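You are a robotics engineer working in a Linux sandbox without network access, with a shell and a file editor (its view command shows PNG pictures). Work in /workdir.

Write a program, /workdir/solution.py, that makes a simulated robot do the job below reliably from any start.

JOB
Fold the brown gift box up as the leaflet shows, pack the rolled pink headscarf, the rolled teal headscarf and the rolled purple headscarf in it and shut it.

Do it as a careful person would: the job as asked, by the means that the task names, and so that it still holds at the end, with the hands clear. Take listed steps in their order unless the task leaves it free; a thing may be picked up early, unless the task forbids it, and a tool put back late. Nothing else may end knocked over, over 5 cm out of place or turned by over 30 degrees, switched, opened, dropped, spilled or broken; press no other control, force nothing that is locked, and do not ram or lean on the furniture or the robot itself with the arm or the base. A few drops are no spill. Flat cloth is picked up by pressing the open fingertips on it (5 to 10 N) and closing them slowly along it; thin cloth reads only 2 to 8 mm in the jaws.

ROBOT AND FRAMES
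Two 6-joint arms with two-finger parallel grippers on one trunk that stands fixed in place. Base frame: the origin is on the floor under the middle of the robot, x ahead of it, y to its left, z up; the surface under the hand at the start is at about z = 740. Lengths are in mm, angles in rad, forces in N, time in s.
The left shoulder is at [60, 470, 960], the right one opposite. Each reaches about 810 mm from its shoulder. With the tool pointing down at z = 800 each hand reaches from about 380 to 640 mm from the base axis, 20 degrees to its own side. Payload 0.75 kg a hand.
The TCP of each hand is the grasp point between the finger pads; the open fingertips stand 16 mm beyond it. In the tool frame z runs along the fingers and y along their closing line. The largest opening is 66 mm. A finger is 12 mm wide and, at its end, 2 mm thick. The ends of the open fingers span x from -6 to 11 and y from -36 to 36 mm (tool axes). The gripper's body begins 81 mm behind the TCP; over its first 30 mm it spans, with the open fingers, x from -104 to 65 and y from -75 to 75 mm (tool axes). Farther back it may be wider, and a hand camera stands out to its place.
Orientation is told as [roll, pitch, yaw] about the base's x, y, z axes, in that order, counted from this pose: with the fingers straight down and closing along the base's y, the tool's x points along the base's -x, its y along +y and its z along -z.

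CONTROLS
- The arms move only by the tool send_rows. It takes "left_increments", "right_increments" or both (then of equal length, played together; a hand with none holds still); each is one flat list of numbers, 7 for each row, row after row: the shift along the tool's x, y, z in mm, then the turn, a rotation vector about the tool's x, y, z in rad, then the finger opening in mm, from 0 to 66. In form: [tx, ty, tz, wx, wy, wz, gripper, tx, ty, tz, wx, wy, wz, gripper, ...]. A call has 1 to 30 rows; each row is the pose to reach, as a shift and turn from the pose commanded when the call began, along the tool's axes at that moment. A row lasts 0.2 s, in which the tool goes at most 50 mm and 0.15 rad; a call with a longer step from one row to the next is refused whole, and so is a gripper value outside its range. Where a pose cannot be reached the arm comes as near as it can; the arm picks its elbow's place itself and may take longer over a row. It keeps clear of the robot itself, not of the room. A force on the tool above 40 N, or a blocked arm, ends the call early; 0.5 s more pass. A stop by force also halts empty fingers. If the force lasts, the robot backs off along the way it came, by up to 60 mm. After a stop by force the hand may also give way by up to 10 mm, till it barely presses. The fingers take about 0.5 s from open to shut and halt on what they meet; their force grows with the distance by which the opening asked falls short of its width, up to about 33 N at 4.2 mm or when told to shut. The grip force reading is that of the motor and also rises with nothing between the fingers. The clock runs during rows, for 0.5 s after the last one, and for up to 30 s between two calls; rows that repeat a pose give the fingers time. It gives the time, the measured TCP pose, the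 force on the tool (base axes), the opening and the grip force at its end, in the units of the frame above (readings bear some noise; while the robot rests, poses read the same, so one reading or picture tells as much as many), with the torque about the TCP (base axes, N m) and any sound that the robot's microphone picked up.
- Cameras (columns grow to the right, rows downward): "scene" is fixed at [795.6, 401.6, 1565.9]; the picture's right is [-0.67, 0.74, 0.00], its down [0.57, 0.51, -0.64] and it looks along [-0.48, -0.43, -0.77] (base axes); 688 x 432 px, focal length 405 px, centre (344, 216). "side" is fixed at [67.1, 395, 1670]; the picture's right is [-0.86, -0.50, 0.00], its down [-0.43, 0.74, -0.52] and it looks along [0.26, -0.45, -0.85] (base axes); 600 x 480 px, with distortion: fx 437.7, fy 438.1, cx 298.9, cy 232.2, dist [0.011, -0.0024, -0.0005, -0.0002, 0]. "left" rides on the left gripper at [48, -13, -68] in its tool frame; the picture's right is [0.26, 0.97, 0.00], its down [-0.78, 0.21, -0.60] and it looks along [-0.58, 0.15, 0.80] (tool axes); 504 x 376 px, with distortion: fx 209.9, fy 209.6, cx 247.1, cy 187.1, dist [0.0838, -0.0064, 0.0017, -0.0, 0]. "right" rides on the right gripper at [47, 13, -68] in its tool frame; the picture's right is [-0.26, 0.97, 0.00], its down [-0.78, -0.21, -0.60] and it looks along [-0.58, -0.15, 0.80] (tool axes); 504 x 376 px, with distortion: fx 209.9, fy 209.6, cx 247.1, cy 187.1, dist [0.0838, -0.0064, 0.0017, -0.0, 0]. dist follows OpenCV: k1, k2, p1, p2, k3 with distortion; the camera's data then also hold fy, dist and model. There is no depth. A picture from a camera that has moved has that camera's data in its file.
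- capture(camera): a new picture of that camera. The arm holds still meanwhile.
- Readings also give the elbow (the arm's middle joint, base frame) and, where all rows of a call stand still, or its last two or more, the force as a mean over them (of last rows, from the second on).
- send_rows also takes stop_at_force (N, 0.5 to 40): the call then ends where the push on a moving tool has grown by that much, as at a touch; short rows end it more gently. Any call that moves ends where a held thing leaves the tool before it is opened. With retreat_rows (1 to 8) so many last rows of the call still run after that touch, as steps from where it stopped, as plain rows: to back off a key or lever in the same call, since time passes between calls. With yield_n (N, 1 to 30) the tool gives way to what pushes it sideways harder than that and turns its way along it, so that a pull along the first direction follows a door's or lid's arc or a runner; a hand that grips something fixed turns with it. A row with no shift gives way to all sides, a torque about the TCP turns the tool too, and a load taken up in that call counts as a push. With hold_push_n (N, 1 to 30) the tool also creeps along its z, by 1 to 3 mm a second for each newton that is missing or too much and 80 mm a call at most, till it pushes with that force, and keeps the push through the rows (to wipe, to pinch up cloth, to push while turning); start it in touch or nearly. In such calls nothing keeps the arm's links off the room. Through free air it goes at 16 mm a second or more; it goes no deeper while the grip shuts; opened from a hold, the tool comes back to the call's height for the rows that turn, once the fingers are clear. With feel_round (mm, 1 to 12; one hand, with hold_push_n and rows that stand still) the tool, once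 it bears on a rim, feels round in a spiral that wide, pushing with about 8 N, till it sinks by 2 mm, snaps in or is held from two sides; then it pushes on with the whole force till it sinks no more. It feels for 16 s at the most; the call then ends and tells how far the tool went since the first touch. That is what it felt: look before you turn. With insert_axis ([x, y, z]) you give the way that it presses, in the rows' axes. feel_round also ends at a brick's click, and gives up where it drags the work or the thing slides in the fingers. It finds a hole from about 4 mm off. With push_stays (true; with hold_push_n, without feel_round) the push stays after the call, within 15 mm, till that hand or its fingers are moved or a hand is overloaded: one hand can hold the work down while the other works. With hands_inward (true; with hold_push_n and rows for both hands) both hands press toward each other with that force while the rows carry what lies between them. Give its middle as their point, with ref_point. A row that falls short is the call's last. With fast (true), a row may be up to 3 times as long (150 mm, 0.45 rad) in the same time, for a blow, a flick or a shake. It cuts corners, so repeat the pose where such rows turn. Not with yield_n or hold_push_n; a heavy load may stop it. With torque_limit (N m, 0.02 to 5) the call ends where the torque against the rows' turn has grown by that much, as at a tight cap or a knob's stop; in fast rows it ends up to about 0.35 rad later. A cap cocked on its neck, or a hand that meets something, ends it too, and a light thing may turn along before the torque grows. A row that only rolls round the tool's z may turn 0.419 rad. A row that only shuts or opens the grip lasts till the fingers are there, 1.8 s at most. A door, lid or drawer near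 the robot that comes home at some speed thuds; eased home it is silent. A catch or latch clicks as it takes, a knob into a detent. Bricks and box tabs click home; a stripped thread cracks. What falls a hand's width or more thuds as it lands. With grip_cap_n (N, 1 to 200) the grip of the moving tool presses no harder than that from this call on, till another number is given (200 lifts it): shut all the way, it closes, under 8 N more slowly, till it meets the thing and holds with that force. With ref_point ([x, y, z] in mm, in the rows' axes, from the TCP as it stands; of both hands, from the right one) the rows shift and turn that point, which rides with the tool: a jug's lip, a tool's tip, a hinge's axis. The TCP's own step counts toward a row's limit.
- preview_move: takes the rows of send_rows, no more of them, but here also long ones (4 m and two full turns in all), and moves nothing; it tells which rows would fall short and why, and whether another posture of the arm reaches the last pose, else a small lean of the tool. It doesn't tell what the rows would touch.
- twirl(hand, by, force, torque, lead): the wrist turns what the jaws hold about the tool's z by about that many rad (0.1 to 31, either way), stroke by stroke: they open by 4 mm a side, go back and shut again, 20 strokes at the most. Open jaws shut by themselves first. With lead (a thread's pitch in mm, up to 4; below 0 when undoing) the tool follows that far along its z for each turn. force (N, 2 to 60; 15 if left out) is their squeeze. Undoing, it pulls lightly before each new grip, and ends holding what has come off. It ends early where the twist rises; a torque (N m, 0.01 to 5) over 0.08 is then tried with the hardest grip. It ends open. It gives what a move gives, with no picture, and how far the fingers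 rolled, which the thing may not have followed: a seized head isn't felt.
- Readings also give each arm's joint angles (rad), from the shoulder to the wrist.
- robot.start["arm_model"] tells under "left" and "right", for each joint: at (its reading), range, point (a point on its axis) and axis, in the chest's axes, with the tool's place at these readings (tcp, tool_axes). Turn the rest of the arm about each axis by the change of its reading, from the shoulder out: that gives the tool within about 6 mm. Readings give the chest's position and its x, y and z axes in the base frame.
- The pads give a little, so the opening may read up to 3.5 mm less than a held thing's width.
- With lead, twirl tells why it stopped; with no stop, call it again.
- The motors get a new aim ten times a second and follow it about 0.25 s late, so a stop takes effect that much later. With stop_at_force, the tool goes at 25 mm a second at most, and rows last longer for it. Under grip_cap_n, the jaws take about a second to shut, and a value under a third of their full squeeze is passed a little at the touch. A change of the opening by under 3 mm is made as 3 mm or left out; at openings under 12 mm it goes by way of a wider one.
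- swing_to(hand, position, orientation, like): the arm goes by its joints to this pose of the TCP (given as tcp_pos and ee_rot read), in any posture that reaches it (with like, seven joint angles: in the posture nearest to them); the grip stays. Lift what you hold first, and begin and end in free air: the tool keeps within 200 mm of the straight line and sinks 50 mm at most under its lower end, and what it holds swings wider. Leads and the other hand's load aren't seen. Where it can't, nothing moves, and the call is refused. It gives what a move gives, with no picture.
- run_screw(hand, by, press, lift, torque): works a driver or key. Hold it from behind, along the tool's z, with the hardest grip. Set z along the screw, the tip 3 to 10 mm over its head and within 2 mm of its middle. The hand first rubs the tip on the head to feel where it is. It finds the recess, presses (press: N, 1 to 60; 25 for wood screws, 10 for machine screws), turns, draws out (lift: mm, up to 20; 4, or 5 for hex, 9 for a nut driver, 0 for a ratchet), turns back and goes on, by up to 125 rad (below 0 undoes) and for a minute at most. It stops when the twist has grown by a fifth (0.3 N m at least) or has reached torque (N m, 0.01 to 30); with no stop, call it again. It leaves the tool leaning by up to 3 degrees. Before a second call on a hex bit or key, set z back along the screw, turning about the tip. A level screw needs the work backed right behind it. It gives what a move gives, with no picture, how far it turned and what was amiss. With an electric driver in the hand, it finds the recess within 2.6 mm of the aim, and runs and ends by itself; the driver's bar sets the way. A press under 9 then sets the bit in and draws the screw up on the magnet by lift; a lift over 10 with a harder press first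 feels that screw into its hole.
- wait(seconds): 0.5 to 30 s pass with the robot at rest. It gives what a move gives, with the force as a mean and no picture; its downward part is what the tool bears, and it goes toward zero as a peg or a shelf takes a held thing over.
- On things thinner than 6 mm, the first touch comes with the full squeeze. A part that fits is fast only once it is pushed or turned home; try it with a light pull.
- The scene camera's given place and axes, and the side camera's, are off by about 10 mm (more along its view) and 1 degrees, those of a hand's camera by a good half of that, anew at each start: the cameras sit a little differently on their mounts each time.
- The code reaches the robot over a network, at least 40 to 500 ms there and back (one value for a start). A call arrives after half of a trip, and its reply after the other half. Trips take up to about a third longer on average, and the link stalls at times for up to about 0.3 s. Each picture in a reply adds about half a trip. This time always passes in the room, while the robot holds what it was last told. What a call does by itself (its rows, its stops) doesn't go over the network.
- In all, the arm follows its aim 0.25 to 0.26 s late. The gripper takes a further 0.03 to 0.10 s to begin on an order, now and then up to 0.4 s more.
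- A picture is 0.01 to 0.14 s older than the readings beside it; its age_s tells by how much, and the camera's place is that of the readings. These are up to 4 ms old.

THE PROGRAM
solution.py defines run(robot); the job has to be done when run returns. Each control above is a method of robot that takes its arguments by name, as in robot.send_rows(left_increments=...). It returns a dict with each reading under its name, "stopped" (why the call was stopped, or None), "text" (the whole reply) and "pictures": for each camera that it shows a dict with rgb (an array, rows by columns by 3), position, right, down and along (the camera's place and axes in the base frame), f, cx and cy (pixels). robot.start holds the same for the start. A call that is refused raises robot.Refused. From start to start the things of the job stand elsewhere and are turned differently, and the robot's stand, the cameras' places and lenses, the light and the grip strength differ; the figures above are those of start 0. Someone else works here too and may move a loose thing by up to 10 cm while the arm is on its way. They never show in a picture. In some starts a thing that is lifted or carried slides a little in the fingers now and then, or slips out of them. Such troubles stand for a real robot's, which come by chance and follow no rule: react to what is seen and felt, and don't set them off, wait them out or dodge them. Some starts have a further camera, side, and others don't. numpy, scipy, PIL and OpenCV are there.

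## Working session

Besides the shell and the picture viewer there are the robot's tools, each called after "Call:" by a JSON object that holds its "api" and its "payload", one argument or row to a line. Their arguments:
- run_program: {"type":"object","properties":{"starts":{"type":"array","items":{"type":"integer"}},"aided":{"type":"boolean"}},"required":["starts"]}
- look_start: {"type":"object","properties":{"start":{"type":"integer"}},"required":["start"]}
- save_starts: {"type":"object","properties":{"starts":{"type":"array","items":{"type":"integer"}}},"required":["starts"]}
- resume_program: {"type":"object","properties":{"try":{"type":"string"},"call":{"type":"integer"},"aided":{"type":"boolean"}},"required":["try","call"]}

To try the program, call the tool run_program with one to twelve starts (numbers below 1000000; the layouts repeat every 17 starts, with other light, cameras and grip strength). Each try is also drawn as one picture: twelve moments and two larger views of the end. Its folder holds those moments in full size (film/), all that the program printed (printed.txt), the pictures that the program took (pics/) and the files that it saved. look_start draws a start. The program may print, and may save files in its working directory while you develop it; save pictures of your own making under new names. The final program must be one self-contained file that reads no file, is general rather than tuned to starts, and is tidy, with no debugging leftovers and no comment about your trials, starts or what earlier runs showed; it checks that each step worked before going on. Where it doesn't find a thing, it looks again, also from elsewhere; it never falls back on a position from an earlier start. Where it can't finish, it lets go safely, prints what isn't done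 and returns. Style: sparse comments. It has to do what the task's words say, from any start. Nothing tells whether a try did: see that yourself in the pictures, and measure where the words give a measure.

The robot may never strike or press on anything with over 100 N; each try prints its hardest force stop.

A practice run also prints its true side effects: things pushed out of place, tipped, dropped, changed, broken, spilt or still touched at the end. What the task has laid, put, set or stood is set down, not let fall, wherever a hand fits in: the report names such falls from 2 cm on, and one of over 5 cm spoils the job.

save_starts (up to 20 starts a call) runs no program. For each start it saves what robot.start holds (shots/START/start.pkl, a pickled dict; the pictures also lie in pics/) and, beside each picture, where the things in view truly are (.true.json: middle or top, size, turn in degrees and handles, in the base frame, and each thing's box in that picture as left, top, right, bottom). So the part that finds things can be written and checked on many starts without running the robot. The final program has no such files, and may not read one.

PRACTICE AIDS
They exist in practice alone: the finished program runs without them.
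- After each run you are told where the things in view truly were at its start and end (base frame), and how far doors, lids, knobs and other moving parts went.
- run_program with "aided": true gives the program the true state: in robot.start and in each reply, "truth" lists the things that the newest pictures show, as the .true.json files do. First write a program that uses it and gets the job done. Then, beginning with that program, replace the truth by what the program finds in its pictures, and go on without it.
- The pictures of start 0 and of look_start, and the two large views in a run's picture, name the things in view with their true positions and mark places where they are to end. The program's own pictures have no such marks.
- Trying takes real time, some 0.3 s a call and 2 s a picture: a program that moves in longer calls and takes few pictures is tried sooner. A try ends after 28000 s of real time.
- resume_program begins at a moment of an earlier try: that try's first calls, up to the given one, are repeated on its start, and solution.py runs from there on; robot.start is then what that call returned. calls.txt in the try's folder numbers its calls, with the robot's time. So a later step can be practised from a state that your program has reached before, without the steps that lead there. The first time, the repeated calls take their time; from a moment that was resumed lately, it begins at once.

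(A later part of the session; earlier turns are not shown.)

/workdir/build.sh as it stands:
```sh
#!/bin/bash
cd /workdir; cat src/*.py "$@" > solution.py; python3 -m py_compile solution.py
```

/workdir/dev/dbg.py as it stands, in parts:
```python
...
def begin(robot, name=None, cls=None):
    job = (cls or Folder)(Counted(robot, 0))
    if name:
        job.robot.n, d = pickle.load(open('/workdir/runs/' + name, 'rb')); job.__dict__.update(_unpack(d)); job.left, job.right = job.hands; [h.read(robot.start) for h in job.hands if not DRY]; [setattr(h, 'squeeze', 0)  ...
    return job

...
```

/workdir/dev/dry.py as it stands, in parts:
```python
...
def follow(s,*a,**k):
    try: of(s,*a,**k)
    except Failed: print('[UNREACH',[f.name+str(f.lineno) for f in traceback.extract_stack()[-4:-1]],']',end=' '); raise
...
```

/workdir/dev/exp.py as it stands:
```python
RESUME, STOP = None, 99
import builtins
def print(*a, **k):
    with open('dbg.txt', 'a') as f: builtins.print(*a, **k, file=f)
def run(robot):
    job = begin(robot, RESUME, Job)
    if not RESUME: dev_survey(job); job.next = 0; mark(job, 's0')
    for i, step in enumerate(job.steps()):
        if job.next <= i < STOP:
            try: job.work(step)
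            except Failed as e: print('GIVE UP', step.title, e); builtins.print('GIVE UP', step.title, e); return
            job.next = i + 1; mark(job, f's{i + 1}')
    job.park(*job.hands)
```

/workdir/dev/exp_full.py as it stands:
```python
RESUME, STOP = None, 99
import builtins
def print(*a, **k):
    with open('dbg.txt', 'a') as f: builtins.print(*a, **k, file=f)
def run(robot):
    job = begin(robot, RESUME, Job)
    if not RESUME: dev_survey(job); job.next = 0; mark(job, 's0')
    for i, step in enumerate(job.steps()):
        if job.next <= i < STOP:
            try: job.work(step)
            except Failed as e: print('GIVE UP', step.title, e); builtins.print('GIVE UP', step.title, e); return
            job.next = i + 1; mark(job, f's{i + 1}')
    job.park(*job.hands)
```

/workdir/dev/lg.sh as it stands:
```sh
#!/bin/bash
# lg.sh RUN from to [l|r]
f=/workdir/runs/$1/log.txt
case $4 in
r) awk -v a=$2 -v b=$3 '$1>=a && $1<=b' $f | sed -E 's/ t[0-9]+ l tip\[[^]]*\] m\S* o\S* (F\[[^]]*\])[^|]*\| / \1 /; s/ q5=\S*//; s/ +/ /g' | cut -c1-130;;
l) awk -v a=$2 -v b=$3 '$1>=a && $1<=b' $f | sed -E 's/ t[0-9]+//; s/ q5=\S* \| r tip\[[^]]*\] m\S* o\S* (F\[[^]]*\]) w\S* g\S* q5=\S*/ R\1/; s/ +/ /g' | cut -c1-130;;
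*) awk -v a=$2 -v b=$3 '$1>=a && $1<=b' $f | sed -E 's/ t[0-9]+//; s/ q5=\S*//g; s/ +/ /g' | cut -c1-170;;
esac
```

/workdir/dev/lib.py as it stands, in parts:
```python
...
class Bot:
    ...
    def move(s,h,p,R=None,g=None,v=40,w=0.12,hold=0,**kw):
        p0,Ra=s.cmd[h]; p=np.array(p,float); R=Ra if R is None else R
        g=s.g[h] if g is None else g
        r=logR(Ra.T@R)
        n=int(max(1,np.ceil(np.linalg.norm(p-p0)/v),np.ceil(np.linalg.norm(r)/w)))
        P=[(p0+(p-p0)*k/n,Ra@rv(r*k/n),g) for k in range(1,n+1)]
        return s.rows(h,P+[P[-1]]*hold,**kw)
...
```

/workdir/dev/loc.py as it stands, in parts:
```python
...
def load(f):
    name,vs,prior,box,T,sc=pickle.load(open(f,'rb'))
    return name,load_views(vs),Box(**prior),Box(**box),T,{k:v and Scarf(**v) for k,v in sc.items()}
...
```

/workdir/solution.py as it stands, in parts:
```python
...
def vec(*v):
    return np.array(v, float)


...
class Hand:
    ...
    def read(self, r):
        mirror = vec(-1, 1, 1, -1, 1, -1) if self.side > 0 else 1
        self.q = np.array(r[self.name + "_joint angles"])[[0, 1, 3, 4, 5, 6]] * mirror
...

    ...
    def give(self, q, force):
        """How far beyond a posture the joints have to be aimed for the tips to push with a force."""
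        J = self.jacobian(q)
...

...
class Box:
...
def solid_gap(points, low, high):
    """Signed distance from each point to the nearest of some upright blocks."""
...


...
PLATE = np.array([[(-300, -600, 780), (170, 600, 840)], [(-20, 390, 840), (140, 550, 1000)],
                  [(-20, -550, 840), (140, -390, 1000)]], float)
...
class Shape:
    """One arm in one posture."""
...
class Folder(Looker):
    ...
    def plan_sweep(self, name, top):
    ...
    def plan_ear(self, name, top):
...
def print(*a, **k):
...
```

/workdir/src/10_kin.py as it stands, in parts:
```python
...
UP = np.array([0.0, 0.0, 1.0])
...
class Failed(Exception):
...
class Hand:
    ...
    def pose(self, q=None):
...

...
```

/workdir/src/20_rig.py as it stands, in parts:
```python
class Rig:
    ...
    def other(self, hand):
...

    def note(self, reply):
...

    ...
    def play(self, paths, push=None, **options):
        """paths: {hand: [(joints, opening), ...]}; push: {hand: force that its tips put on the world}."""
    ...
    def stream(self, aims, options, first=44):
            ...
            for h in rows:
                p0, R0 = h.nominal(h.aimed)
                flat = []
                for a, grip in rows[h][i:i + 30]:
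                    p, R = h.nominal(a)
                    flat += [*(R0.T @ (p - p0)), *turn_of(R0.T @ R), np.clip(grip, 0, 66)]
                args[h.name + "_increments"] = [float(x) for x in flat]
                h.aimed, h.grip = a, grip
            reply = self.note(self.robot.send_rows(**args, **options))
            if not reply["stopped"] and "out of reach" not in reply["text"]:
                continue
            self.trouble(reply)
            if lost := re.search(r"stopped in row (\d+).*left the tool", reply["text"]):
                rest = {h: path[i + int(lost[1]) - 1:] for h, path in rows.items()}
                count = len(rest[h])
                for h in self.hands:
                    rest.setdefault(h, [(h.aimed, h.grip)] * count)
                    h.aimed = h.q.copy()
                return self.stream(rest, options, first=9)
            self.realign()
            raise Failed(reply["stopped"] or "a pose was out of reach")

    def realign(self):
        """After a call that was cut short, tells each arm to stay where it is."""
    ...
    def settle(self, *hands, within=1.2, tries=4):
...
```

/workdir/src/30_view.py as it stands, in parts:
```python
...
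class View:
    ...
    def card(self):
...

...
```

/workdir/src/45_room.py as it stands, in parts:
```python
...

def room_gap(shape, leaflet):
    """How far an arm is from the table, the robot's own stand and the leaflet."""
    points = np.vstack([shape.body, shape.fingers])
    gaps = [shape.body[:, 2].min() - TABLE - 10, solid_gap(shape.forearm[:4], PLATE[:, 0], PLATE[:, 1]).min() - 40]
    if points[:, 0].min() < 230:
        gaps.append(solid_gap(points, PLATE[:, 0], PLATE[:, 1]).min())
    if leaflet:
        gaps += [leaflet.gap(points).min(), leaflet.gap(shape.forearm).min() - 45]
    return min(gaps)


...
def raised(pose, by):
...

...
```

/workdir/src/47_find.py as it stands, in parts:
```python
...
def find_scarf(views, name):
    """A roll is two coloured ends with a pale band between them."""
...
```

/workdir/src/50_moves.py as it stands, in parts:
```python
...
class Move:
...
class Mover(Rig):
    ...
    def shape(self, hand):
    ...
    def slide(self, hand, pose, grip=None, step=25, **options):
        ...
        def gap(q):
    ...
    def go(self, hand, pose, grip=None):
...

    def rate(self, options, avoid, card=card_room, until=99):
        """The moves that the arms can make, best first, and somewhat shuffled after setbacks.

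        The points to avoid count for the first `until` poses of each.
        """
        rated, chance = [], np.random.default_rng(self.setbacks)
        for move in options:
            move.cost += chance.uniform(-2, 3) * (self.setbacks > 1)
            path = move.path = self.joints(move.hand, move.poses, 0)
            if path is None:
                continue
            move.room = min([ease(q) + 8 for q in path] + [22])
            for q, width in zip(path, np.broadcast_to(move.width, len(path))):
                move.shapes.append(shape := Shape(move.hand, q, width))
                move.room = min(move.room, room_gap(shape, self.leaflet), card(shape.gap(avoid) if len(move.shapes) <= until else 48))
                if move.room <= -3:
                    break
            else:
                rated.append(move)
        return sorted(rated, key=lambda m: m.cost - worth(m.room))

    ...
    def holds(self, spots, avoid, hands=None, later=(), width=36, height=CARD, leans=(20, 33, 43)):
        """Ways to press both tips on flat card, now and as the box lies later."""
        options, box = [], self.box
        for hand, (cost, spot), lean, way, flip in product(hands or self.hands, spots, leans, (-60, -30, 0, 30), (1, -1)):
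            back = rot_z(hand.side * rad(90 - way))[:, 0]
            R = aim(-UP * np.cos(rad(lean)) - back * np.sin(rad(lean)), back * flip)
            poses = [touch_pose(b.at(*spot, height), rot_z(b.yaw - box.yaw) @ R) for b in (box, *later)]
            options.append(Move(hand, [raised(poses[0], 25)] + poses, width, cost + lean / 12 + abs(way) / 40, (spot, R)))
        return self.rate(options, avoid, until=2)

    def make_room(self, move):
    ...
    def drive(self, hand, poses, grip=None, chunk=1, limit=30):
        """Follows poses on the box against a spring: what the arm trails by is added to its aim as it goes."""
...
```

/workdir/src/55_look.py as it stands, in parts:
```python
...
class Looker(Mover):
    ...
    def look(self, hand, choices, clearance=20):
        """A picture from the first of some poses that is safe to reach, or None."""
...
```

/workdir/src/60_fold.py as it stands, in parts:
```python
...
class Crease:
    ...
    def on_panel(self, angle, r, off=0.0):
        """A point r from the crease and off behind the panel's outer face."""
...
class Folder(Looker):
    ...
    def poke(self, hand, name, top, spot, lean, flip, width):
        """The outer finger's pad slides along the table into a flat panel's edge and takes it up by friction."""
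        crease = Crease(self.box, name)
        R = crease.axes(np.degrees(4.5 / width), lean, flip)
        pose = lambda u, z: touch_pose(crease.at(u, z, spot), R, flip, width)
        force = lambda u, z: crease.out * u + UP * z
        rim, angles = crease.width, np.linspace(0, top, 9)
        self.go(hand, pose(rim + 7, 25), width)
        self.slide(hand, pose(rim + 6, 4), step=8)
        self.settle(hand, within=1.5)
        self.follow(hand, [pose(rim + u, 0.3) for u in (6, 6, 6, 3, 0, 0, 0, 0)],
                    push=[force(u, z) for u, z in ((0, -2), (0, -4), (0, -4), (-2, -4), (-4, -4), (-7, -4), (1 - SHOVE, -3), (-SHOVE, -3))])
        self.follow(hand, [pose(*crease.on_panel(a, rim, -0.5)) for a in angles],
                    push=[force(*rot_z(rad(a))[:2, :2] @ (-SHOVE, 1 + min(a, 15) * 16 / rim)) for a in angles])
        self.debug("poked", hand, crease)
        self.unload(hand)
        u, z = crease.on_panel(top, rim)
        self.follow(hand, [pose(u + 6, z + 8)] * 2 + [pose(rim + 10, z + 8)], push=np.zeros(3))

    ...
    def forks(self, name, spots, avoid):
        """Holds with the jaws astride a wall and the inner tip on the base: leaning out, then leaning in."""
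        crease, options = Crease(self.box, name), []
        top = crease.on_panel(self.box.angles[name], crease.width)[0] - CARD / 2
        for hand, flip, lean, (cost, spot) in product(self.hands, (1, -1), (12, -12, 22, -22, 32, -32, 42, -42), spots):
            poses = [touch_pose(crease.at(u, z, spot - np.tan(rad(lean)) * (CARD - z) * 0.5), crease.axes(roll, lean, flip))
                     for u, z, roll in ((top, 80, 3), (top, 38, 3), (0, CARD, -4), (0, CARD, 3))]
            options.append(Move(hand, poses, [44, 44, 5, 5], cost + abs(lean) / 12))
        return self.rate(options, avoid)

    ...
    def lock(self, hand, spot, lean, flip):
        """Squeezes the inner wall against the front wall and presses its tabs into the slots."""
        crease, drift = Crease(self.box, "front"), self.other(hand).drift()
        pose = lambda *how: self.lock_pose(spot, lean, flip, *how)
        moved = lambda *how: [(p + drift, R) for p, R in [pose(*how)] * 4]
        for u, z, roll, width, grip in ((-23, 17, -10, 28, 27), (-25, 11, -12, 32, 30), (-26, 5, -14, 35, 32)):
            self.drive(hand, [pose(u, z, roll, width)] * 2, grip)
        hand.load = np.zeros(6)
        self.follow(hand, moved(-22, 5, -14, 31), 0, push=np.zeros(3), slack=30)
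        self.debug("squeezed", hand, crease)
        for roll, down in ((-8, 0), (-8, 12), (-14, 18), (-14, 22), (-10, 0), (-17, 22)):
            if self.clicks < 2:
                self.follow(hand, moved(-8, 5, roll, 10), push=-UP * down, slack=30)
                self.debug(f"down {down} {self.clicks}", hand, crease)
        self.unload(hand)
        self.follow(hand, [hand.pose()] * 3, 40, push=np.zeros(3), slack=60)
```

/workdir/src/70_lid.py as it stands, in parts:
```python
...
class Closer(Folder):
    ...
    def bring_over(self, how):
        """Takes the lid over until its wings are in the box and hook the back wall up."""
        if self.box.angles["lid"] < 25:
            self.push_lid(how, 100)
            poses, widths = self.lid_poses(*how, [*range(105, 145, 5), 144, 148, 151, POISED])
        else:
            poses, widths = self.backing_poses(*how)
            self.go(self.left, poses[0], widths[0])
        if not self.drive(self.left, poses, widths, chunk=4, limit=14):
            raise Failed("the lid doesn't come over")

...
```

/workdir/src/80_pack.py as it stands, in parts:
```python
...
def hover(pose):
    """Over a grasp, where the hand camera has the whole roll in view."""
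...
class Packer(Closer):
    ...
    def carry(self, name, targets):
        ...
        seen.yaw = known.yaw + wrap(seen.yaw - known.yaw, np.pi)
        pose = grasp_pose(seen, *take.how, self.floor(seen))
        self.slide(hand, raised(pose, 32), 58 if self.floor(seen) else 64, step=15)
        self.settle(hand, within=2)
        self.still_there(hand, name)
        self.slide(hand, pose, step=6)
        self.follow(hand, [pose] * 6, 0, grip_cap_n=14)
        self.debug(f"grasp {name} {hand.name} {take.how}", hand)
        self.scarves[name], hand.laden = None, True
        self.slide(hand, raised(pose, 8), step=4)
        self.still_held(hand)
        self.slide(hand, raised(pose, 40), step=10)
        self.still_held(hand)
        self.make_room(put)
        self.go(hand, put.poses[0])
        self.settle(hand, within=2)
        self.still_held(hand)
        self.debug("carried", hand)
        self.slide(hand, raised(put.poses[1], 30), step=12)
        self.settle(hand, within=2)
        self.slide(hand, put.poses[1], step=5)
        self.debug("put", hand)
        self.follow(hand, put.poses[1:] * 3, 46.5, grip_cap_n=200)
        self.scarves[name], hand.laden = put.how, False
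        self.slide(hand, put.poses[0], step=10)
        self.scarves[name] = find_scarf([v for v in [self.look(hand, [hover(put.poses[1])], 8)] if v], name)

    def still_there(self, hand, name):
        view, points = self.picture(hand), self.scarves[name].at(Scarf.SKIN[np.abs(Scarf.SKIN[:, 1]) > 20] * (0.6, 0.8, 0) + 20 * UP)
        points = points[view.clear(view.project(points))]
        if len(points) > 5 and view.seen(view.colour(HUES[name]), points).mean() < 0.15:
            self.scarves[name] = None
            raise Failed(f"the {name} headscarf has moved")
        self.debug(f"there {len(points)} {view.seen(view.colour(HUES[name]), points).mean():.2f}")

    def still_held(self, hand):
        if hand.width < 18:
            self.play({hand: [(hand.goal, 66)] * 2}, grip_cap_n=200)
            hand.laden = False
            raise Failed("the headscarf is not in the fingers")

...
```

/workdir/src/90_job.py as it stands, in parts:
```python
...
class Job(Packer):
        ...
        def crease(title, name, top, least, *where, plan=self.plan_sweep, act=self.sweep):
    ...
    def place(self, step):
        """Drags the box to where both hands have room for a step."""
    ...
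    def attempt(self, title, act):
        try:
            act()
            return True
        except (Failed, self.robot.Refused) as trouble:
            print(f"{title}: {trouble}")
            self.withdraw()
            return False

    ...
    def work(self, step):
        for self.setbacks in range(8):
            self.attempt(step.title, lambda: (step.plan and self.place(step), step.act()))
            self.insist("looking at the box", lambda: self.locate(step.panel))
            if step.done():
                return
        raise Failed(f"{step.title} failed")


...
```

```bash
cd /workdir; cat runs/057_start29/dbg.txt | cut -c1-200
```

```text
  940 dragged to [380. -85.   0.] lag [-0.5  0.8 -0.9 -1.4] [384.0, -73.0] 1.0  {}
 L957 base 3v 0.57 [ 2.2 11.   1. ] {}  err [1.  0.4 0.1] 
left (np.float64(0.0), 0, 1, 66, 6, 12) 382.1581173735666 -73.98418943564987 0.018089073937087037
  971 step start u46.7 z4.1 F[-0.3  1.3 -1.4] H[-0.1  0.2 19.4] 0.2 [288.0, 111.0, 741.0] 1.0 {'lid': 0.0, 'back': -0.0}
  973 step shoved u38.2 z1.0 F[-14.7   3.    3.1] H[ 5.6 -2.2 15. ] 0.2 [289.0, 111.0, 741.0] 1.0 {'lid': 0.0, 'back': -0.0}
  975 step arc 8 u37.2 z7.1 F[-10.4  -0.5  -4.3] H[ 8.5  1.  14.2] 9.3 [290.0, 111.0, 741.0] 1.0 {'lid': 0.0, 'back': -0.0}
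  977 step arc 11 u36.9 z8.3 F[-10.4  -0.3  -4.7] H[ 7.7  1.3 14.2] 11.6 [290.0, 111.0, 741.0] 1.0 {'lid': 0.0, 'back': -0.0}
  979 step arc 14 u35.8 z12.1 F[-11.4   1.   -2.8] H[ 7.6  1.1 14.9] 16.5 [291.0, 111.0, 741.0] 1.0 {'lid': 0.0, 'back': -0.0}
  981 step arc 17 u35.1 z12.1 F[-12.    0.9  -2.6] H[ 8.3  0.9 14.3] 16.7 [291.0, 111.0, 741.0] 1.0 {'lid': 0.0, 'back': -0.0}
  983 step arc 20 u34.1 z15.8 F[-12.4   1.   -2.3] H[ 9.2  1.8 13. ] 22.1 [291.0, 111.0, 741.0] 1.0 {'lid': 0.0, 'back': -0.0}
  985 step off u52.1 z24.9 F[ 1.4 -1.8 -1.1] H[-1.  -0.9 20.1] 5.2 [291.0, 111.0, 741.0] 0.0 {'lid': 0.0, 'back': -0.0}
  989 fb start u46.9 z4.2 F[-0.1 -0.2  1.2] H[-1.2 -1.6 22.1] 5.2 [291.0, 111.0, 741.0] 0.0 {'lid': 0.0, 'back': -0.0}
  991 fb shoved u38.0 z0.8 F[-16.2   3.5   9.4] H[ 8.5  3.1 14. ] 5.2 [291.0, 111.0, 741.0] 0.0 {'lid': 0.0, 'back': -0.0}
  993 fb arc 6 u35.3 z7.1 F[-10.8   0.1  -2.6] H[ 7.6  0.9 12.7] 15.0 [294.0, 112.0, 742.0] 0.0 {'lid': 0.0, 'back': -0.0}
  995 fb N 20.2 u26.8 z7.0 F[-13.4   3.3   2.3] H[ 5.2 -2.9 14.3] 15.1 [302.0, 115.0, 741.0] -2.0 {'lid': 0.0, 'back': -0.0}
  997 fb arc 10 u23.3 z7.8 F[-12.    2.4  -1.1] H[ 9.   0.2 11.9] 15.9 [305.0, 116.0, 741.0] -3.0 {'lid': 0.0, 'back': -0.0}
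  999 fb arc 14 u20.3 z13.0 F[-11.2   0.7  -1.8] H[ 7.1 -2.  13.6] 25.1 [306.0, 117.0, 741.0] -3.0 {'lid': 0.0, 'back': -0.0}
  1001 fb arc 17 u19.2 z14.2 F[-11.4   0.7  -0.4] H[ 7.8 -1.3 11.9] 25.4 [306.0, 117.0, 741.0] -3.0 {'lid': 0.0, 'back': -0.0}
  1003 fb arc 20 u19.2 z14.2 F[-11.6   2.2  -1.1] H[ 7.6 -0.5 12.8] 25.7 [306.0, 117.0, 741.0] -3.0 {'lid': 0.0, 'back': -0.0}
  1005 fb arc 25 u17.8 z18.3 F[-11.4   3.5  -0.2] H[ 6.5 -0.9 12.3] 32.5 [306.0, 117.0, 741.0] -3.0 {'lid': 0.0, 'back': -0.0}
  1007 fb arc 30 u15.5 z20.8 F[-9.2 -1.7 -0.9] H[ 6.9 -0.5 12.8] 37.3 [306.0, 117.0, 741.0] -3.0 {'lid': 0.0, 'back': -0.0}
  1009 fb off u51.5 z23.3 F[ 2.9 -1.4 -1.5] H[-1.  -2.3 20. ] 14.4 [306.0, 117.0, 741.0] -3.0 {'lid': 0.0, 'back': -0.0}
```

```bash
cd /workdir; dev/lg.sh 057_start29 960 985 | cut -c1-160
```

```text
960 l tip[284.7 371.1 976.9] m4.3 o4 F[ 1.8 -1.9 0.3] w66.0 g0 | r tip[423.6 77.5 761.8] m9.7 o30 F[ 3.3 4.1 -2. ] w35.9 g0 
962 l tip[284.7 371.1 976.9] m4.3 o4 F[ 1.8 -0.9 -0.8] w66.0 g0 | r tip[422.8 82.9 746.6] m24.2 o12 F[-4. -4. 2.4] w35.9 g0 
963 l tip[284.7 371.1 976.9] m4.3 o4 F[ 1.1 -0.4 -0.2] w66.0 g0 | r tip[424.5 82.5 745.6] m2.0 o40 F[ 4.2 7.4 19.6] w35.9 g0 
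964 l tip[284.7 371.1 976.9] m4.4 o4 F[ 0.9 -0.2 -0.7] w66.0 g0 | r tip[423.4 82.7 745. ] m2.7 o34 F[-1.5 -0.4 18.8] w35.9 g0 
965 l tip[273.1 123.1 766.8] m348.7 o8 F[-0.4 2.1 0.6] w66.0 g0 | r tip[423.6 82.7 745.2] m2.5 o35 F[-0.3 -0.2 19.8] w35.9 g0 
966 l tip[274.9 123.2 746. ] m21.5 o8 F[0.1 0.3 1.7] w66.0 g0 | r tip[423.6 82.7 745.2] m2.5 o35 F[-0.9 -0.3 19.2] w35.9 g0 
967 l tip[272.6 126.4 745.5] m2.6 o13 F[-0.7 0.8 -0.2] w66.0 g0 | r tip[423.6 82.7 745.2] m2.5 o35 F[-0.8 -0.6 19.3] w35.9 g0 
968 l tip[272.7 123.3 746.7] m1.6 o16 F[ 1.4 -1.4 -2.1] w66.0 g0 | r tip[423.6 82.7 745.2] m2.5 o35 F[ 0. -0.2 19.7] w35.9 g0 
969 l tip[273.8 125.1 745. ] m1.5 o10 F[ 1.1 -2. 0.6] w66.0 g0 | r tip[423.6 82.7 745.2] m2.5 o35 F[-1. -0.8 19. ] w35.9 g0 
970 l tip[273. 125.6 746.2] m1.6 o15 F[-0.3 1.3 -1.4] w66.0 g0 | r tip[423.6 82.6 745.1] m2.5 o34 F[-0.1 0.2 19.4] w35.9 g0 
972 l tip[281.5 125.3 743.1] m8.5 o35 F[-14.7 3. 3.1] w66.0 g0 | r tip[423.9 82.9 745.1] m2.7 o39 F[ 5.6 -2.2 15. ] w35.6 g0 
974 l tip[282.5 125.7 749.5] m7.7 o37 F[-10.4 -0.5 -4.3] w66.0 g0 | r tip[425.2 82. 744.9] m2.3 o40 F[ 8.5 1. 14.2] w35.6 g0 
976 l tip[282.8 126.2 750.7] m4.1 o39 F[-10.4 -0.3 -4.7] w66.0 g0 | r tip[425.2 82. 744.9] m2.3 o40 F[ 7.7 1.3 14.2] w35.6 g0 
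978 l tip[283.8 126.4 754.6] m5.9 o41 F[-11.4 1. -2.8] w66.0 g0 | r tip[425.2 82. 744.9] m2.3 o40 F[ 7.6 1.1 14.9] w35.6 g0 
980 l tip[284.5 126.9 754.6] m5.1 o39 F[-12. 0.9 -2.6] w66.0 g0 | r tip[425.7 81.6 744.5] m2.6 o41 F[ 8.3 0.9 14.3] w35.6 g0 
982 l tip[285.5 126.7 758.2] m6.2 o40 F[-12.4 1. -2.3] w66.0 g0 | r tip[425.7 81.6 744.5] m2.6 o41 F[ 9.2 1.8 13. ] w35.6 g0 
984 l tip[267.6 123.9 767. ] m20.3 o14 F[ 1.4 -1.8 -1.1] w66.0 g0 | r tip[425.8 81.9 745.3] m2.2 o35 F[-1. -0.9 20.1] w35.6 g0 
```

```bash
cd /workdir
dev/lg.sh 055_start22 98 111 | cut -c1-170; sed -n 1,14p runs/055_start22/dbg.txt | cut -c1-220
```

```text
99 l tip[291.3 379.2 979.8] m6.3 o1 F[ 0.7 -0.5 0.6] w66.0 g0 | r tip[ 312. -214.1 751.9] m8.5 o7 F[ 0.7 -0.5 -2. ] w41.1 g15 
100 l tip[291.3 379.2 979.8] m6.3 o1 F[-0.5 -0.9 0. ] w66.0 g0 | r tip[ 311. -214.8 783.3] m31.8 o7 F[ 0.6 0. -1.6] w41.1 g15 
101 l tip[291.3 379.2 979.8] m6.3 o1 F[ 0.5 -0.5 -0.1] w66.0 g0 | r tip[ 387. -498.2 822.5] m302.5 o7 F[ 2.7 0.7 -1.9] w41.1 g14 
102 l tip[291.3 379.2 979.8] m6.3 o1 F[-0.3 -0.6 0.4] w66.0 g0 | r tip[ 391.2 -497.9 824.2] m2.4 o10 F[ 0.5 -0.5 -1.5] w41.1 g15 
103 l tip[291.3 379.2 979.8] m6.3 o1 F[0. 0. 0.2] w66.0 g0 | r tip[ 389.1 -500.3 822.4] m2.6 o7 F[-1.7 0.7 0.5] w41.1 g14 
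104 l tip[291.3 379.2 979.8] m6.3 o1 F[-0.3 -0.6 0.2] w66.0 g0 | r tip[ 387.9 -500.2 824.1] m2.2 o11 F[-0.5 -1.2 -2.5] w41.1 g15 
105 l tip[291.3 379.2 979.8] m6.3 o1 F[ 0.4 -0.7 -0.1] w66.0 g0 | r tip[ 391.3 -498.9 824.7] m1.8 o7 F[-0.3 -0.1 -0.7] w41.1 g14 
107 l tip[291.3 379.2 979.8] m6.3 o1 F[-0.1 -0.7 -0.5] w66.0 g0 | r tip[ 388.5 -498.6 782.3] m42.4 o10 F[-0.2 0.5 1.1] w9.6 g0 stopped in row 5 (right hand): the held thi
108 l tip[290.1 381.3 979.9] m5.9 o2 F[ 0.1 1.1 -0.4] w66.0 g0 | r tip[ 389.9 -502.7 776.1] m48.9 o4 F[0.6 0. 1.2] w0.0 g19 
109 l tip[290.1 381.3 979.9] m5.9 o2 F[-1.2 1. 0.7] w66.0 g0 | r tip[ 389.2 -501.1 773.8] m1.7 o2 F[-1.9 0. 0.6] w0.0 g19 
110 l tip[290.4 381.2 980.1] m6.2 o2 F[ 1.3 -0.7 0.8] w66.0 g0 | r tip[ 389.6 -501. 766.8] m7.8 o25 F[0.4 1.2 2.5] w0.0 g19 stopped in row 7 (right hand): the force on th
111 l tip[290. 381.5 979.4] m1.0 o1 F[1.1 0.5 1.4] w66.0 g0 | r tip[ 389.6 -501. 766.8] m7.8 o25 F[-0.3 -0.3 2.5] w0.0 g19 
  61 calib [0.5 0.7 0.4 0.9 1.  0.5 0.8 0.4 0.9 0.7 0.8 0.8 0.5 0.7] [417.0, 102.0] -23.0  {}
gauge [ 5.4 10.5  1.4] pi [-7.6 -3.1  2. ] te [ 5.2 -2.2  4.3] pu [ 4.9 -2.5  3. ] leaf [664.1 147.3] 13
MARK s0 64
  71 there 30 0.97 [417.0, 102.0] -23.0  {}
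  74 grasp teal right [0, 0, -1] w41.1/0 g15 F[-2.2 -2.4  1.1] [417.0, 102.0] -23.0  {}
  80 carried w41.1/0 g15 F[-0.5  0.4 -2.4] [417.0, 102.0] -23.0  {}
  84 put w41.1/0 g15 F[-2.4 -1.1  6.2] [417.0, 102.0] -23.0  {}
  95 there 30 0.66 [417.0, 102.0] -23.0  {}
  98 grasp purple right [0, 0, -1] w41.1/0 g15 F[ 0.4 -0.4 -1.2] [417.0, 102.0] -23.0  {}
  106 carried w41.1/0 g14 F[-0.3 -0.1 -0.7] [417.0, 102.0] -23.0  {}
  TROUBLE 107 ['stopped in row 5 (right hand): the held thing left the tool; the commanded pose is now the measured one']
  TROUBLE 110 ['stops so far: 1, the hardest at 51 N', 'stopped in row 7 (right hand): the force on the tool passed its limit at 51 N (the readings are from after the stop); the commanded pose is now the me']
raising the far side: stopped in row 7 (right hand): the force on the tool passed its limit at 51 N (the readings are from after the stop); the commanded pose is now the measured one
 L127 side+ 3v 0.73 [ 0.1 -1.2  0. ] {'side+': 0}  err [ 0.1 -1.4 -0.1] 
```

```bash
cd /workdir; dev/lg.sh 055_start26 1112 1122 | cut -c1-170; grep -nE "grasp|carried| put |there" runs/055_start*/dbg.txt | sed -E 's/runs.055_start//; s/dbg.txt:[0-9]+://; s/ +/ /g; s/ F\[.*//' | awk '{printf "%s; ", $0} /put/{print ""}' | cut -c1-210
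```

```text
1112 l tip[298.6 379.1 775.9] m78.9 o3 F[ 0.9 -0.4 1.7] w65.8 g0 | r tip[ 286.9 -372.5 978.6] m5.4 o4 F[ 1.3 0. -0.2] w66.0 g0 
1115 l tip[299. 380.3 743.8] m32.8 o2 F[0.6 0.1 1.1] w65.8 g0 | r tip[ 286.9 -372.5 978.6] m5.4 o4 F[1.3 1.1 2.1] w66.0 g0 
1116 l tip[298.1 379.9 746.4] m1.9 o10 F[-0.8 -0.5 -0.1] w41.1 g14 | r tip[ 286.3 -372.7 978. ] m5.0 o5 F[ 0.7 0.4 -0.2] w66.0 g0 
1118 l tip[298.7 380.4 753.3] m8.8 o8 F[ 1.4 -0.1 -2.6] w41.1 g14 | r tip[ 285.9 -372.9 978.5] m5.6 o5 F[ 0.6 0.2 -0.9] w66.0 g0 
1119 l tip[302. 379.9 787.3] m35.1 o8 F[ 0.7 0.4 -1.7] w6.6 g0 | r tip[ 285.9 -372.9 978.5] m5.6 o5 F[ 1.9 0.4 -0.2] w66.0 g0 stopped in row 4 (left hand): the held thing
1120 l tip[302.8 379.2 789.5] m37.4 o6 F[ 0.3 0.1 -1.6] w0.0 g2 | r tip[ 286.3 -372.9 979. ] m6.0 o4 F[ 0.6 0.5 -1.8] w66.0 g0 
1121 l tip[301.1 378.4 785.6] m3.8 o5 F[-0.1 -0.3 1.1] w65.6 g0 | r tip[ 286.9 -372.7 979.6] m6.4 o3 F[-0.1 -0.2 -1. ] w66.0 g0 
1122 l tip[300. 378.5 784.2] m1.9 o2 F[ 0.1 -0.2 0.3] w65.6 g0 | r tip[ 286.9 -372.7 979.6] m6.4 o3 F[ 0.2 -0.9 -0.8] w66.0 g0 
19/ 397 there 30 0.94 [396.0, -22.0] 3.0 {}; 19/ 400 grasp teal right [0, 0, -1] w41.0/0 g14; 19/ 406 carried w41.0/0 g15; 19/ 409 put w41.0/0 g15; 
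19/ 885 there 30 0.83 [395.0, -67.0] -2.0 {}; 19/ 888 grasp pink left [12, 0, 1] w41.0/0 g15; 19/ 897 carried w41.0/0 g15; 19/ 901 put w41.0/0 g15; 
19/ 933 there 30 0.97 [393.0, -68.0] -1.0 {}; 19/ 936 grasp teal right [0, 0, -1] w41.4/0 g13; 19/ 945 carried w41.0/0 g15; 19/ 952 put w41.0/0 g15; 
19/ 986 there 30 0.61 [396.0, -68.0] -1.0 {}; 19/ 989 grasp purple right [0, 0, 1] w41.4/0 g13; 19/ 998 carried w41.0/0 g15; 19/ 1001 put w41.0/0 g15; 
22/ 71 there 30 0.97 [417.0, 102.0] -23.0 {}; 22/ 74 grasp teal right [0, 0, -1] w41.1/0 g15; 22/ 80 carried w41.1/0 g15; 22/ 84 put w41.1/0 g15; 
22/ 95 there 30 0.66 [417.0, 102.0] -23.0 {}; 22/ 98 grasp purple right [0, 0, -1] w41.1/0 g15; 22/ 106 carried w41.1/0 g14; 22/ 962 there 30 0.85 [386.0, -72.0] -3.0 {}; 22/ 965 grasp pink left [12, 0, -1] w41
22/ 1009 there 30 0.95 [385.0, -71.0] -3.0 {}; 22/ 1012 grasp teal right [0, 0, 1] w41.1/0 g14; 22/ 1021 carried w41.1/0 g15; 22/ 1024 put w41.1/0 g14; 
22/ 1051 there 30 0.74 [388.0, -72.0] -3.0 {}; 22/ 1054 grasp purple right [0, 0, -1] w41.4/0 g15; 22/ 1061 carried w41.1/0 g14; 22/ 1064 put w41.1/0 g15; 
26/ 558 there 30 0.90 [382.0, -23.0] 7.0 {}; 26/ 561 grasp pink left [0, 14, 1] w42.5/0 g12; 26/ 565 carried w42.5/0 g12; 26/ 568 put w42.5/0 g13; 
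26/ 1037 there 30 0.64 [388.0, -67.0] -1.0 {}; 26/ 1040 grasp purple right [0, 14, 1] w42.2/0 g13; 26/ 1046 carried w42.2/0 g13; 26/ 1049 put w42.2/0 g13; 
26/ 1114 there 30 0.88 [387.0, -66.0] -1.0 {}; 26/ 1117 grasp pink left [-12, 0, 1] w41.1/0 g14; 26/ 1161 there 30 0.88 [387.0, -66.0] -1.0 {}; 26/ 1164 grasp pink left [-12, 0, 1] w41.4/0 g13; 26/ 1172 carried
26/ 1211 there 30 0.98 [386.0, -66.0] -1.0 {}; 26/ 1214 grasp teal right [0, 0, 1] w41.4/0 g12; 26/ 1223 carried w41.4/0 g12; 26/ 1230 put w41.4/0 g12; 
26/ 1257 there 30 0.57 [386.0, -66.0] -1.0 {}; 26/ 1260 grasp purple right [0, 0, -1] w41.4/0 g12; 26/ 1269 carried w41.4/0 g12; 26/ 1276 put w41.4/0 g12; 
28/ 523 there 30 0.97 [381.0, -30.0] 5.0 {}; 28/ 526 grasp teal right [0, 0, 1] w41.5/0 g12; 28/ 531 carried w41.2/0 g13; 28/ 537 put w41.2/0 g12; 
28/ 946 there 30 0.90 [392.0, -73.0] -2.0 {}; 28/ 949 grasp pink left [-12, 0, 1] w41.5/0 g9; 28/ 956 carried w41.2/0 g14; 28/ 960 put w41.2/0 g13; 
28/ 991 there 30 0.97 [390.0, -72.0] -2.0 {}; 28/ 994 grasp teal right [0, 0, 1] w41.2/0 g13; 28/ 1001 carried w41.2/0 g13; 28/ 1004 put w41.2/0 g13; 
28/ 1034 there 30 0.67 [392.0, -73.0] -1.0 {}; 28/ 1037 grasp purple right [0, 0, -1] w41.2/0 g12; 28/ 1045 carried w41.2/0 g12; 28/ 1050 put w41.2/0 g12; 
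29/ 166 there 30 0.91 [309.0, 5.0] 5.0 {}; 29/ 169 grasp pink left [0, 0, 1] w41.4/0 g12; 29/ 175 carried w41.4/0 g12; 29/ 181 put w41.4/0 g12; 
29/ 225 there 30 0.89 [383.0, 88.0] -3.0 {}; 29/ 228 grasp pink left [0, 0, 1] w41.4/0 g13; 29/ 236 carried w41.4/0 g13; 29/ 243 put w41.4/0 g12; 
29/ 368 there 30 0.96 [362.0, 70.0] -1.0 {}; 29/ 371 grasp teal right [0, 0, 1] w41.4/0 g12; 29/ 375 carried w41.4/0 g13; 29/ 379 put w41.4/0 g12; 
29/ 1315 there 30 0.90 [379.0, -81.0] -8.0 {}; 29/ 1318 grasp pink left [12, 0, -1] w41.4/0 g12; 29/ 1327 carried w41.4/0 g12; 29/ 1334 put w41.4/0 g12; 
29/ 1377 there 30 0.98 [375.0, -80.0] -7.0 {}; 29/ 1380 grasp teal right [0, 0, 1] w41.4/0 g12; 29/ 1387 carried w41.4/0 g12; 29/ 1391 put w41.4/0 g12; 
29/ 1421 there 30 0.63 [378.0, -81.0] -7.0 {}; 29/ 1424 grasp purple right [0, 0, 1] w41.4/0 g12; 29/ 1434 carried w41.4/0 g12; 29/ 1441 put w41.4/0 g13; 
31/ 213 there 30 0.94 [245.0, -14.0] -12.0 {}; 31/ 216 grasp teal right [0, 0, 1] w41.4/0 g12; 31/ 224 carried w41.4/0 g12; 31/ 227 put w41.4/0 g13; 
31/ 636 there 30 0.86 [379.0, -63.0] 13.0 {}; 31/ 639 grasp pink left [0, 0, 1] w41.4/0 g12; 31/ 645 carried w41.4/0 g12; 31/ 651 put w41.4/0 g12; 
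31/ 1156 there 30 0.89 [343.0, -101.0] -9.0 {}; 31/ 1159 grasp pink left [-12, 0, 1] w41.4/0 g12; 31/ 1168 carried w41.4/0 g13; 31/ 1175 put w41.4/0 g12; 
31/ 1217 there 30 0.97 [341.0, -100.0] -8.0 {}; 31/ 1220 grasp teal right [0, 0, 1] w41.4/0 g13; 31/ 1224 carried w41.4/0 g13; 31/ 1228 put w41.4/0 g12; 
31/ 1257 there 30 0.64 [342.0, -100.0] -8.0 {}; 31/ 1260 grasp purple right [0, 0, -1] w41.4/0 g12; 31/ 1267 carried w41.4/0 g12; 31/ 1270 put w41.4/0 g12; 
```

```bash
cd /workdir; ./build.sh dev/dbg.py; cat > /tmp/t1.py <<'E'
import sys; sys.path.insert(0,'/workdir')
import pickle, numpy as np, solution as S
from solution import *
from solution import _unpack
class R: start=pickle.load(open('/workdir/shots/0/start.pkl','rb')); Refused=Exception
S.DRY=True
def gaps(m, i, F):
    out=[]
    for f in (0,F):
        q=m.path[i]; s=Shape(m.hand,q+m.hand.give(q,f*np.ones(3) if np.isscalar(f) else f),36)
        pts=np.vstack([s.body,s.fingers]); g=solid_gap(pts,PLATE[:,0],PLATE[:,1])
        out.append((round(g.min(),1), pts[g.argmin()].round(), round(solid_gap(s.forearm[:4],PLATE[:,0],PLATE[:,1]).min()-40,1)))
    return out
for run,mark,loc,plan in (('055_start31','s0',None,lambda j:j.plan_sweep('side+',151)),('055_start26','s4','loc0440',lambda j:j.plan_ear('front ear-',158)),('055_start26','s5',None,lambda j:j.plan_ear('back ear-',158)),('055_start31','s4','loc0557',lambda j:j.plan_ear('front ear-',158)),('055_start29','s4','loc0524',lambda j:j.plan_ear('front ear-',158))):
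    job=S.begin(R,f'{run}/{mark}.pkl',Job)
    if loc:
        d=pickle.load(open(f'/workdir/runs/{run}/{loc}.pkl','rb'))[3]; job.box=Box(d['x'],d['y'],d['yaw'],d['angles'])
    sc,w,h=plan(job); print(run,round(sc,1),h.hand.name,h.poses[-1][0].round(),h.poses[-1][1][:,2].round(2),round(h.room,1)); print('  ',gaps(h,-1,vec(0,0,-24))); print('  ',gaps(h,-1,vec(-5,0,-24))[1])
E
python3 /tmp/t1.py
```

```text
055_start31 7.7 left [237.  41. 758.] [-0.3 -0.5 -0.8] 10.9
   [(np.float64(10.9), array([181.,  98., 838.]), np.float64(110.3)), (np.float64(2.2), array([172., 115., 810.]), np.float64(90.9))]
   (np.float64(-11.2), array([159., 115., 809.]), np.float64(79.8))
055_start26 3.7 left [277. -13. 759.] [ 0.1 -0.4 -0.9] 15.6
   [(np.float64(18.4), array([188.,  39., 841.]), np.float64(95.8)), (np.float64(8.4), array([178.,  60., 805.]), np.float64(65.8))]
   (np.float64(-6.1), array([164.,  57., 805.]), np.float64(55.3))
055_start26 3.8 right [292. -42. 758.] [-0.   0.5 -0.8] 16.8
   [(np.float64(44.1), array([214., -71., 834.]), np.float64(115.6)), (np.float64(32.3), array([202., -89., 802.]), np.float64(95.3))]
   (np.float64(17.6), array([188., -87., 801.]), np.float64(84.5))
055_start31 4.3 left [284. -74. 758.] [ 0.2 -0.5 -0.8] 12.8
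   [(np.float64(18.0), array([188., -17., 828.]), np.float64(82.3)), (np.float64(8.4), array([178.,   6., 787.]), np.float64(53.3))]
   (np.float64(-5.9), array([164.,   1., 790.]), np.float64(43.8))
055_start29 3.6 left [282.  86. 758.] [ 0.  -0.5 -0.8] 16.3
   [(np.float64(32.0), array([202., 110., 834.]), np.float64(100.1)), (np.float64(20.9), array([191., 126., 808.]), np.float64(81.2))]
   (np.float64(8.1), array([178., 126., 806.]), np.float64(72.4))
```

```bash
cd /workdir; python3 - <<'E'
from dev.sub import *
# A: lock
sub('src/60_fold.py',"((-8, 0), (-8, 12), (-14, 18), (-14, 22), (-10, 0), (-17, 22))","((-8, 0), (-8, 12), (-14, 18), (-17, 19), (-10, 0), (-19, 21))")
sub('src/60_fold.py',"""        self.follow(hand, [hand.pose()] * 3, 40, push=np.zeros(3), slack=60)""",
"""        self.follow(hand, [hand.pose()] * 3, push=np.zeros(3), slack=60)
        self.follow(hand, [raised(hand.pose(), by) for by in (1, 3, 6, 8, 10)], (20, 24, 30, 36, 40), push=np.zeros(3), slack=60)""")
# B
sub('src/70_lid.py',"""        if not self.drive(self.left, poses, widths, chunk=4, limit=14):
            raise Failed("the lid doesn't come over")""","""        if not self.drive(self.left, poses, widths, chunk=4, limit=20):
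            raise Failed("the lid doesn't come over")""")
# D
sub('src/45_room.py',"def room_gap(shape, leaflet):","def room_gap(shape, leaflet, shy=0):")
sub('src/45_room.py',"gaps.append(solid_gap(points, PLATE[:, 0], PLATE[:, 1]).min())","gaps.append(solid_gap(points, PLATE[:, 0], PLATE[:, 1]).min() - shy)")
sub('src/50_moves.py',"def rate(self, options, avoid, card=card_room, until=99):","def rate(self, options, avoid, card=card_room, until=99, shy=0):")
sub('src/50_moves.py',"""        The points to avoid count for the first `until` poses of each.
""","""        The points to avoid count for the first `until` poses of each. A pressing hand is aimed beyond
        its place, so it keeps `shy` millimetres more from the robot's stand.
""")
sub('src/50_moves.py',"""                move.room = min(move.room, room_gap(shape, self.leaflet), card(shape.gap(avoid) if len(move.shapes) <= until else 48))""",
"""                gap = shape.gap(avoid) if len(move.shapes) <= until else 48
                move.room = min(move.room, room_gap(shape, self.leaflet, shy), card(gap))""")
sub('src/50_moves.py',"return self.rate(options, avoid, until=2)","return self.rate(options, avoid, until=2, shy=11)")
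sub('src/60_fold.py',"""            options.append(Move(hand, poses, [44, 44, 5, 5], cost + abs(lean) / 12))
        return self.rate(options, avoid)""","""            options.append(Move(hand, poses, [44, 44, 5, 5], cost + abs(lean) / 12))
        return self.rate(options, avoid, shy=11)""")
# E
sub('src/60_fold.py',"rim, angles = crease.width, np.linspace(0, top, 9)","rim, angles, holder = crease.width, np.r_[0:20:1.5, 20:top + 1:4], self.other(hand)")
sub('src/60_fold.py',"""        self.follow(hand, [pose(*crease.on_panel(a, rim, -0.5)) for a in angles],""",
"""        lack = UP * np.clip(21 - holder.force[2], 0, 7)
        holder.holding = holder.holding - lack
        self.follow(hand, [pose(*crease.on_panel(a, rim, -0.5)) for a in angles],""")
sub('src/60_fold.py',"""        self.debug("poked", hand, crease)
""","""        self.debug("poked", hand, crease)
        holder.holding = holder.holding + lack
""")
# F
sub('src/20_rig.py',"""            reply = self.note(self.robot.send_rows(**args, **options))
""","""            try:
                reply = self.note(self.robot.send_rows(**args, **options))
            except self.robot.Refused as refusal:
                self.realign()
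                raise Failed(refusal) from None
""")
sub('src/20_rig.py',"""            if lost := re.search(r"stopped in row (\\d+).*left the tool", reply["text"]):
""","""            lost = re.search(r"stopped in row (\\d+).*left the tool", reply["text"])
            if lost and not any(h.laden and h.width < 25 for h in self.hands):
""")
cut('src/80_pack.py','''        self.scarves[name], hand.laden = None, True
''','''    def still_there''','''        self.scarves[name], hand.laden = None, True
        try:
            self.slide(hand, raised(pose, 8), step=4)
            self.still_held(hand)
            self.slide(hand, raised(pose, 40), step=10)
            self.make_room(put)
            self.lay(hand, put.poses[1])
        except Failed:
            self.still_held(hand)
            self.slide(hand, raised(hand.pose(), 30), step=10)
            self.lay(hand, raised(pose, 1))
            raise
        self.scarves[name] = put.how
        self.scarves[name] = find_scarf([v for v in [self.look(hand, [hover(put.poses[1])], 8)] if v], name)

    def lay(self, hand, pose):
        self.still_held(hand)
        self.go(hand, raised(pose, 80))
        self.still_held(hand)
        self.debug("carried", hand)
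        self.settle(hand, within=3, tries=2)
        self.slide(hand, raised(pose, 30), step=12)
        self.settle(hand, within=2)
        self.still_held(hand)
        self.slide(hand, pose, step=5)
        self.debug("put", hand)
        self.follow(hand, [pose] * 3, 46.5, grip_cap_n=200)
        hand.laden = False
        self.slide(hand, raised(pose, 80), step=10)

''')
sub('src/80_pack.py',"""        if hand.width < 18:
            self.play({hand: [(hand.goal, 66)] * 2}, grip_cap_n=200)
            hand.laden = False
""","""        if hand.width < 25 or not hand.laden:
            hand.laden = False
            self.play({hand: [(hand.goal, max(hand.width, 44))] * 2}, grip_cap_n=200)
""")
# job loop
sub('src/90_job.py',"except (Failed, self.robot.Refused) as trouble:","except (Failed, self.robot.Refused, ValueError, cv2.error) as trouble:")
sub('src/90_job.py',"""        for self.setbacks in range(8):
            self.attempt(step.title, lambda: (step.plan and self.place(step), step.act()))
""","""        def act():
            if step.plan:
                self.place(step)
            step.act()

        for attempt in range(8):
            self.setbacks = attempt
            self.attempt(step.title, act)
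""")
E
cp dev/exp_full.py dev/exp.py; ./build.sh; sed -n 1,200p dev/dry.py | head -90
```

```text
import sys; sys.path.insert(0,'/workdir/dev')
from data import *
import solution as S, multiprocessing as mp, traceback, io, contextlib
LEAF={0:(646,44,-12),1:(647,-26,-15),2:(707,15,18),3:(743,-24,-2),4:(680,14,13),5:(672,120,13),6:(553,94,4),7:(635,90,-19),8:(636,-150,-15),9:(500,-25,5),10:(590,218,-5),11:(535,60,11),12:(496,-16,-3),13:(629,-53,4),14:(536,-121,18),15:(670,-73,-3),16:(681,-60,-9)}
class Fake:
    class Refused(Exception): pass
    def __init__(s,d): s.start=d; s.r=dict(d,stopped=None,text='',truth=[]); s.n=0
    def __getattr__(s,n):
        def f(**k): s.n+=1; return s.r
        return f
def note(self,reply):
    for h in self.hands: h.q=h.aimed+h.sag-BAND*h.way-h.load; h.width=max(h.grip,40*h.laden); h.force=np.zeros(3)
    return reply
Rig.note=note; Mover.press=lambda s,h,f: f; Mover.debug=lambda *a,**k: None; Rig.realign=lambda s: None
Hand.drift=lambda s: np.zeros(3)
of=Mover.follow
def follow(s,*a,**k):
    try: of(s,*a,**k)
    except Failed: print('[UNREACH',[f.name+str(f.lineno) for f in traceback.extract_stack()[-4:-1]],']',end=' '); raise
Mover.follow=follow
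Looker.picture=lambda s,c: s
def locate(s,name):
    n=len(s.box_views(name))
    if s.box.angles['back']==50: s.box=s.box.copy(**s.seen)
    if n<2: print(f'[{name}: {n} views]',end=' ')
Looker.locate=locate; Looker.peek=lambda s,*n: None; Looker.confirm=lambda s,h: None; Packer.still_there=lambda *a: None; _lock=Folder.lock; Folder.lock=lambda s,*a: (_lock(s,*a),setattr(s,"locked",True))
def one(k):
    d,T,_=shot(k); job=Job(Fake(d)); b=T['brown gift box']; job.box=Box(*b['centre'][:2],rad(b['yaw'])); l=LEAF[k%17]; job.leaflet=Leaflet(l[0],l[1],rad(l[2]))
    job.scarves={n:Scarf(*T[f'rolled {n} headscarf']['centre'][:2],rad(T[f'rolled {n} headscarf']['yaw'])) for n in HUES}
    job.table=(PLAN[...,0]>job.things()[:-1,0].min()-20)&(abs(PLAN[...,1])<600)
    S.find_scarf=lambda v,n: job.scarves[n] and Scarf(**vars(job.scarves[n]))
    out=io.StringIO(); t=time.time()
    od,oc=job.drag,job.carry
    job.drag=lambda tr,av:(print(f'>{tr[-1].x:.0f},{tr[-1].y:.0f},{tr[-1].yaw*57.3:.0f}',end=' '),od(tr,av))
    def carry(n,tg):
        s,a,b=job.plan_carry(n,tg); print(f'{n[:2]}{a.hand.name[0].upper()}{a.how[:2]}{s:.0f}@{b.how.x:.0f},{b.how.y:.0f}'.replace(' ',''),end=' '); oc(n,tg)
    job.carry=carry
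    with contextlib.redirect_stdout(out):
        try:
            job.park(*job.hands)
            for st in job.steps():
                if st.plan:
                    a=st.act; st.act=lambda a=a,st=st:(print(f'{st.plan()[0]:.0f}',end=' '),a())
                job.work(st)
        except Exception as e: print('FAIL',st.title,e, '' if isinstance(e,Failed) else traceback.format_exc()[-700:])
    return f'{k:2}: {out.getvalue()} {job.robot.n}c {time.time()-t:.0f}s'
if __name__=='__main__':
    with mp.Pool() as P:
        for o in P.imap(one,[int(a) for a in sys.argv[1:]] or range(17)): print(o,flush=True)
```

```bash
cd /workdir; cat > dev/final.py <<'E'
import glob,re,ast,sys
s=''.join(open(f).read() for f in sorted(glob.glob('/workdir/src/*.py')))
s=re.sub(r'(?m)^ *self\.(debug|trouble|located|confirmed)\(.*\n','',s)
s=re.sub(r'(?m)^ *self\.views = .*\n','',s)
s=re.sub(r'(?m)\n^    def (trouble|located|confirmed)\(.*\n        pass\n','',s)
# names that only the debug lines used
for fn in [n for n in ast.walk(ast.parse(s)) if isinstance(n,ast.FunctionDef)][::-1]:
    loads={n.id for n in ast.walk(fn) if isinstance(n,ast.Name) and isinstance(n.ctx,ast.Load)}
    stores={(n.id,n.lineno) for n in ast.walk(fn) if isinstance(n,ast.Name) and isinstance(n.ctx,ast.Store) and n.id not in loads and n.id!='_'}
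    L=s.split('\n')
    for name,line in stores:
        if name=='score': L[line-1]=L[line-1].replace('score, ','_, ',1)
        else: print('unused',name,line,L[line-1].strip()[:100])
    s='\n'.join(L)
open(sys.argv[1] if len(sys.argv)>1 else '/workdir/solution.py','w').write(s)
compile(s,'solution','exec'); print(s.count('\n'),'lines')
E
python3 dev/final.py; grep -n "debug\|trouble\|located\|confirmed" solution.py; ./build.sh; time timeout 560 python3 dev/dry.py 9 12 14 11 2>&1 | cut -c1-600
```

```text
unused a 1873 self.follow(self.left, [pose for pose, a in zip(poses[::-1], range(12))])
unused crease 1776 crease, drift = Crease(self.box, "front"), self.other(hand).drift()
2297 lines
2260:        except (Failed, self.robot.Refused, ValueError, cv2.error) as trouble:
2261:            print(f"{title}: {trouble}")
2293:    except Failed as trouble:
2294:        print(f"Stopped, as {trouble}. Not done: {', '.join(step.title for step in steps)}.")
 9: 13 puR[0,14]3@300,-400 >386,-85,12 10 piL[0,-14]5@300,360 >338,-5,0 5 5 piL[0,0]12@360,420 >386,55,4 4 4 piL[0,0]13@390,460 >362,95,-8 -1 >350,55,0 1 >368,-5,8 10 >380,-85,0 9 13 12 piL[-12,0]11@329,-81 teR[0,0]14@431,-81 puR[0,0]7@380,-81  773c 116s
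12: 10 piL[0,0]12@390,480 >392,115,0 9 >350,15,-4 4 5 >380,35,4 4 4 >386,75,-4 -1 >374,35,0 teR[0,0]9@450,-420 1 >380,15,4 9 >380,-65,0 9 13 12 piL[-12,0]11@329,-61 teR[0,0]14@431,-61 puR[0,0]7@380,-61  748c 90s
14: 6 >386,-25,12 9 >344,-25,8 6 6 >386,-25,12 5 4 piL[0,0]14@360,360 >362,-5,-4 teR[0,0]10@390,-420 -1 piL[0,0]13@390,400 >368,35,0 1 >374,-45,4 12 >332,-65,-12 8 13 10 piL[0,0]14@283,-50 teR[0,0]14@383,-72 puR[0,0]6@333,-61  764c 90s
11: 8 >392,-45,8 10 4 5 6 5 >356,-45,-4 -1 >386,-45,4 teR[0,0]11@450,-420 -1 >374,-85,4 9 >392,-85,0 10 13 12 piL[12,0]11@341,-81 teR[0,0]14@443,-81 puR[0,0]7@392,-81  685c 65s
real	3m1.974s
user	6m0.037s
sys	0m0.185s
```

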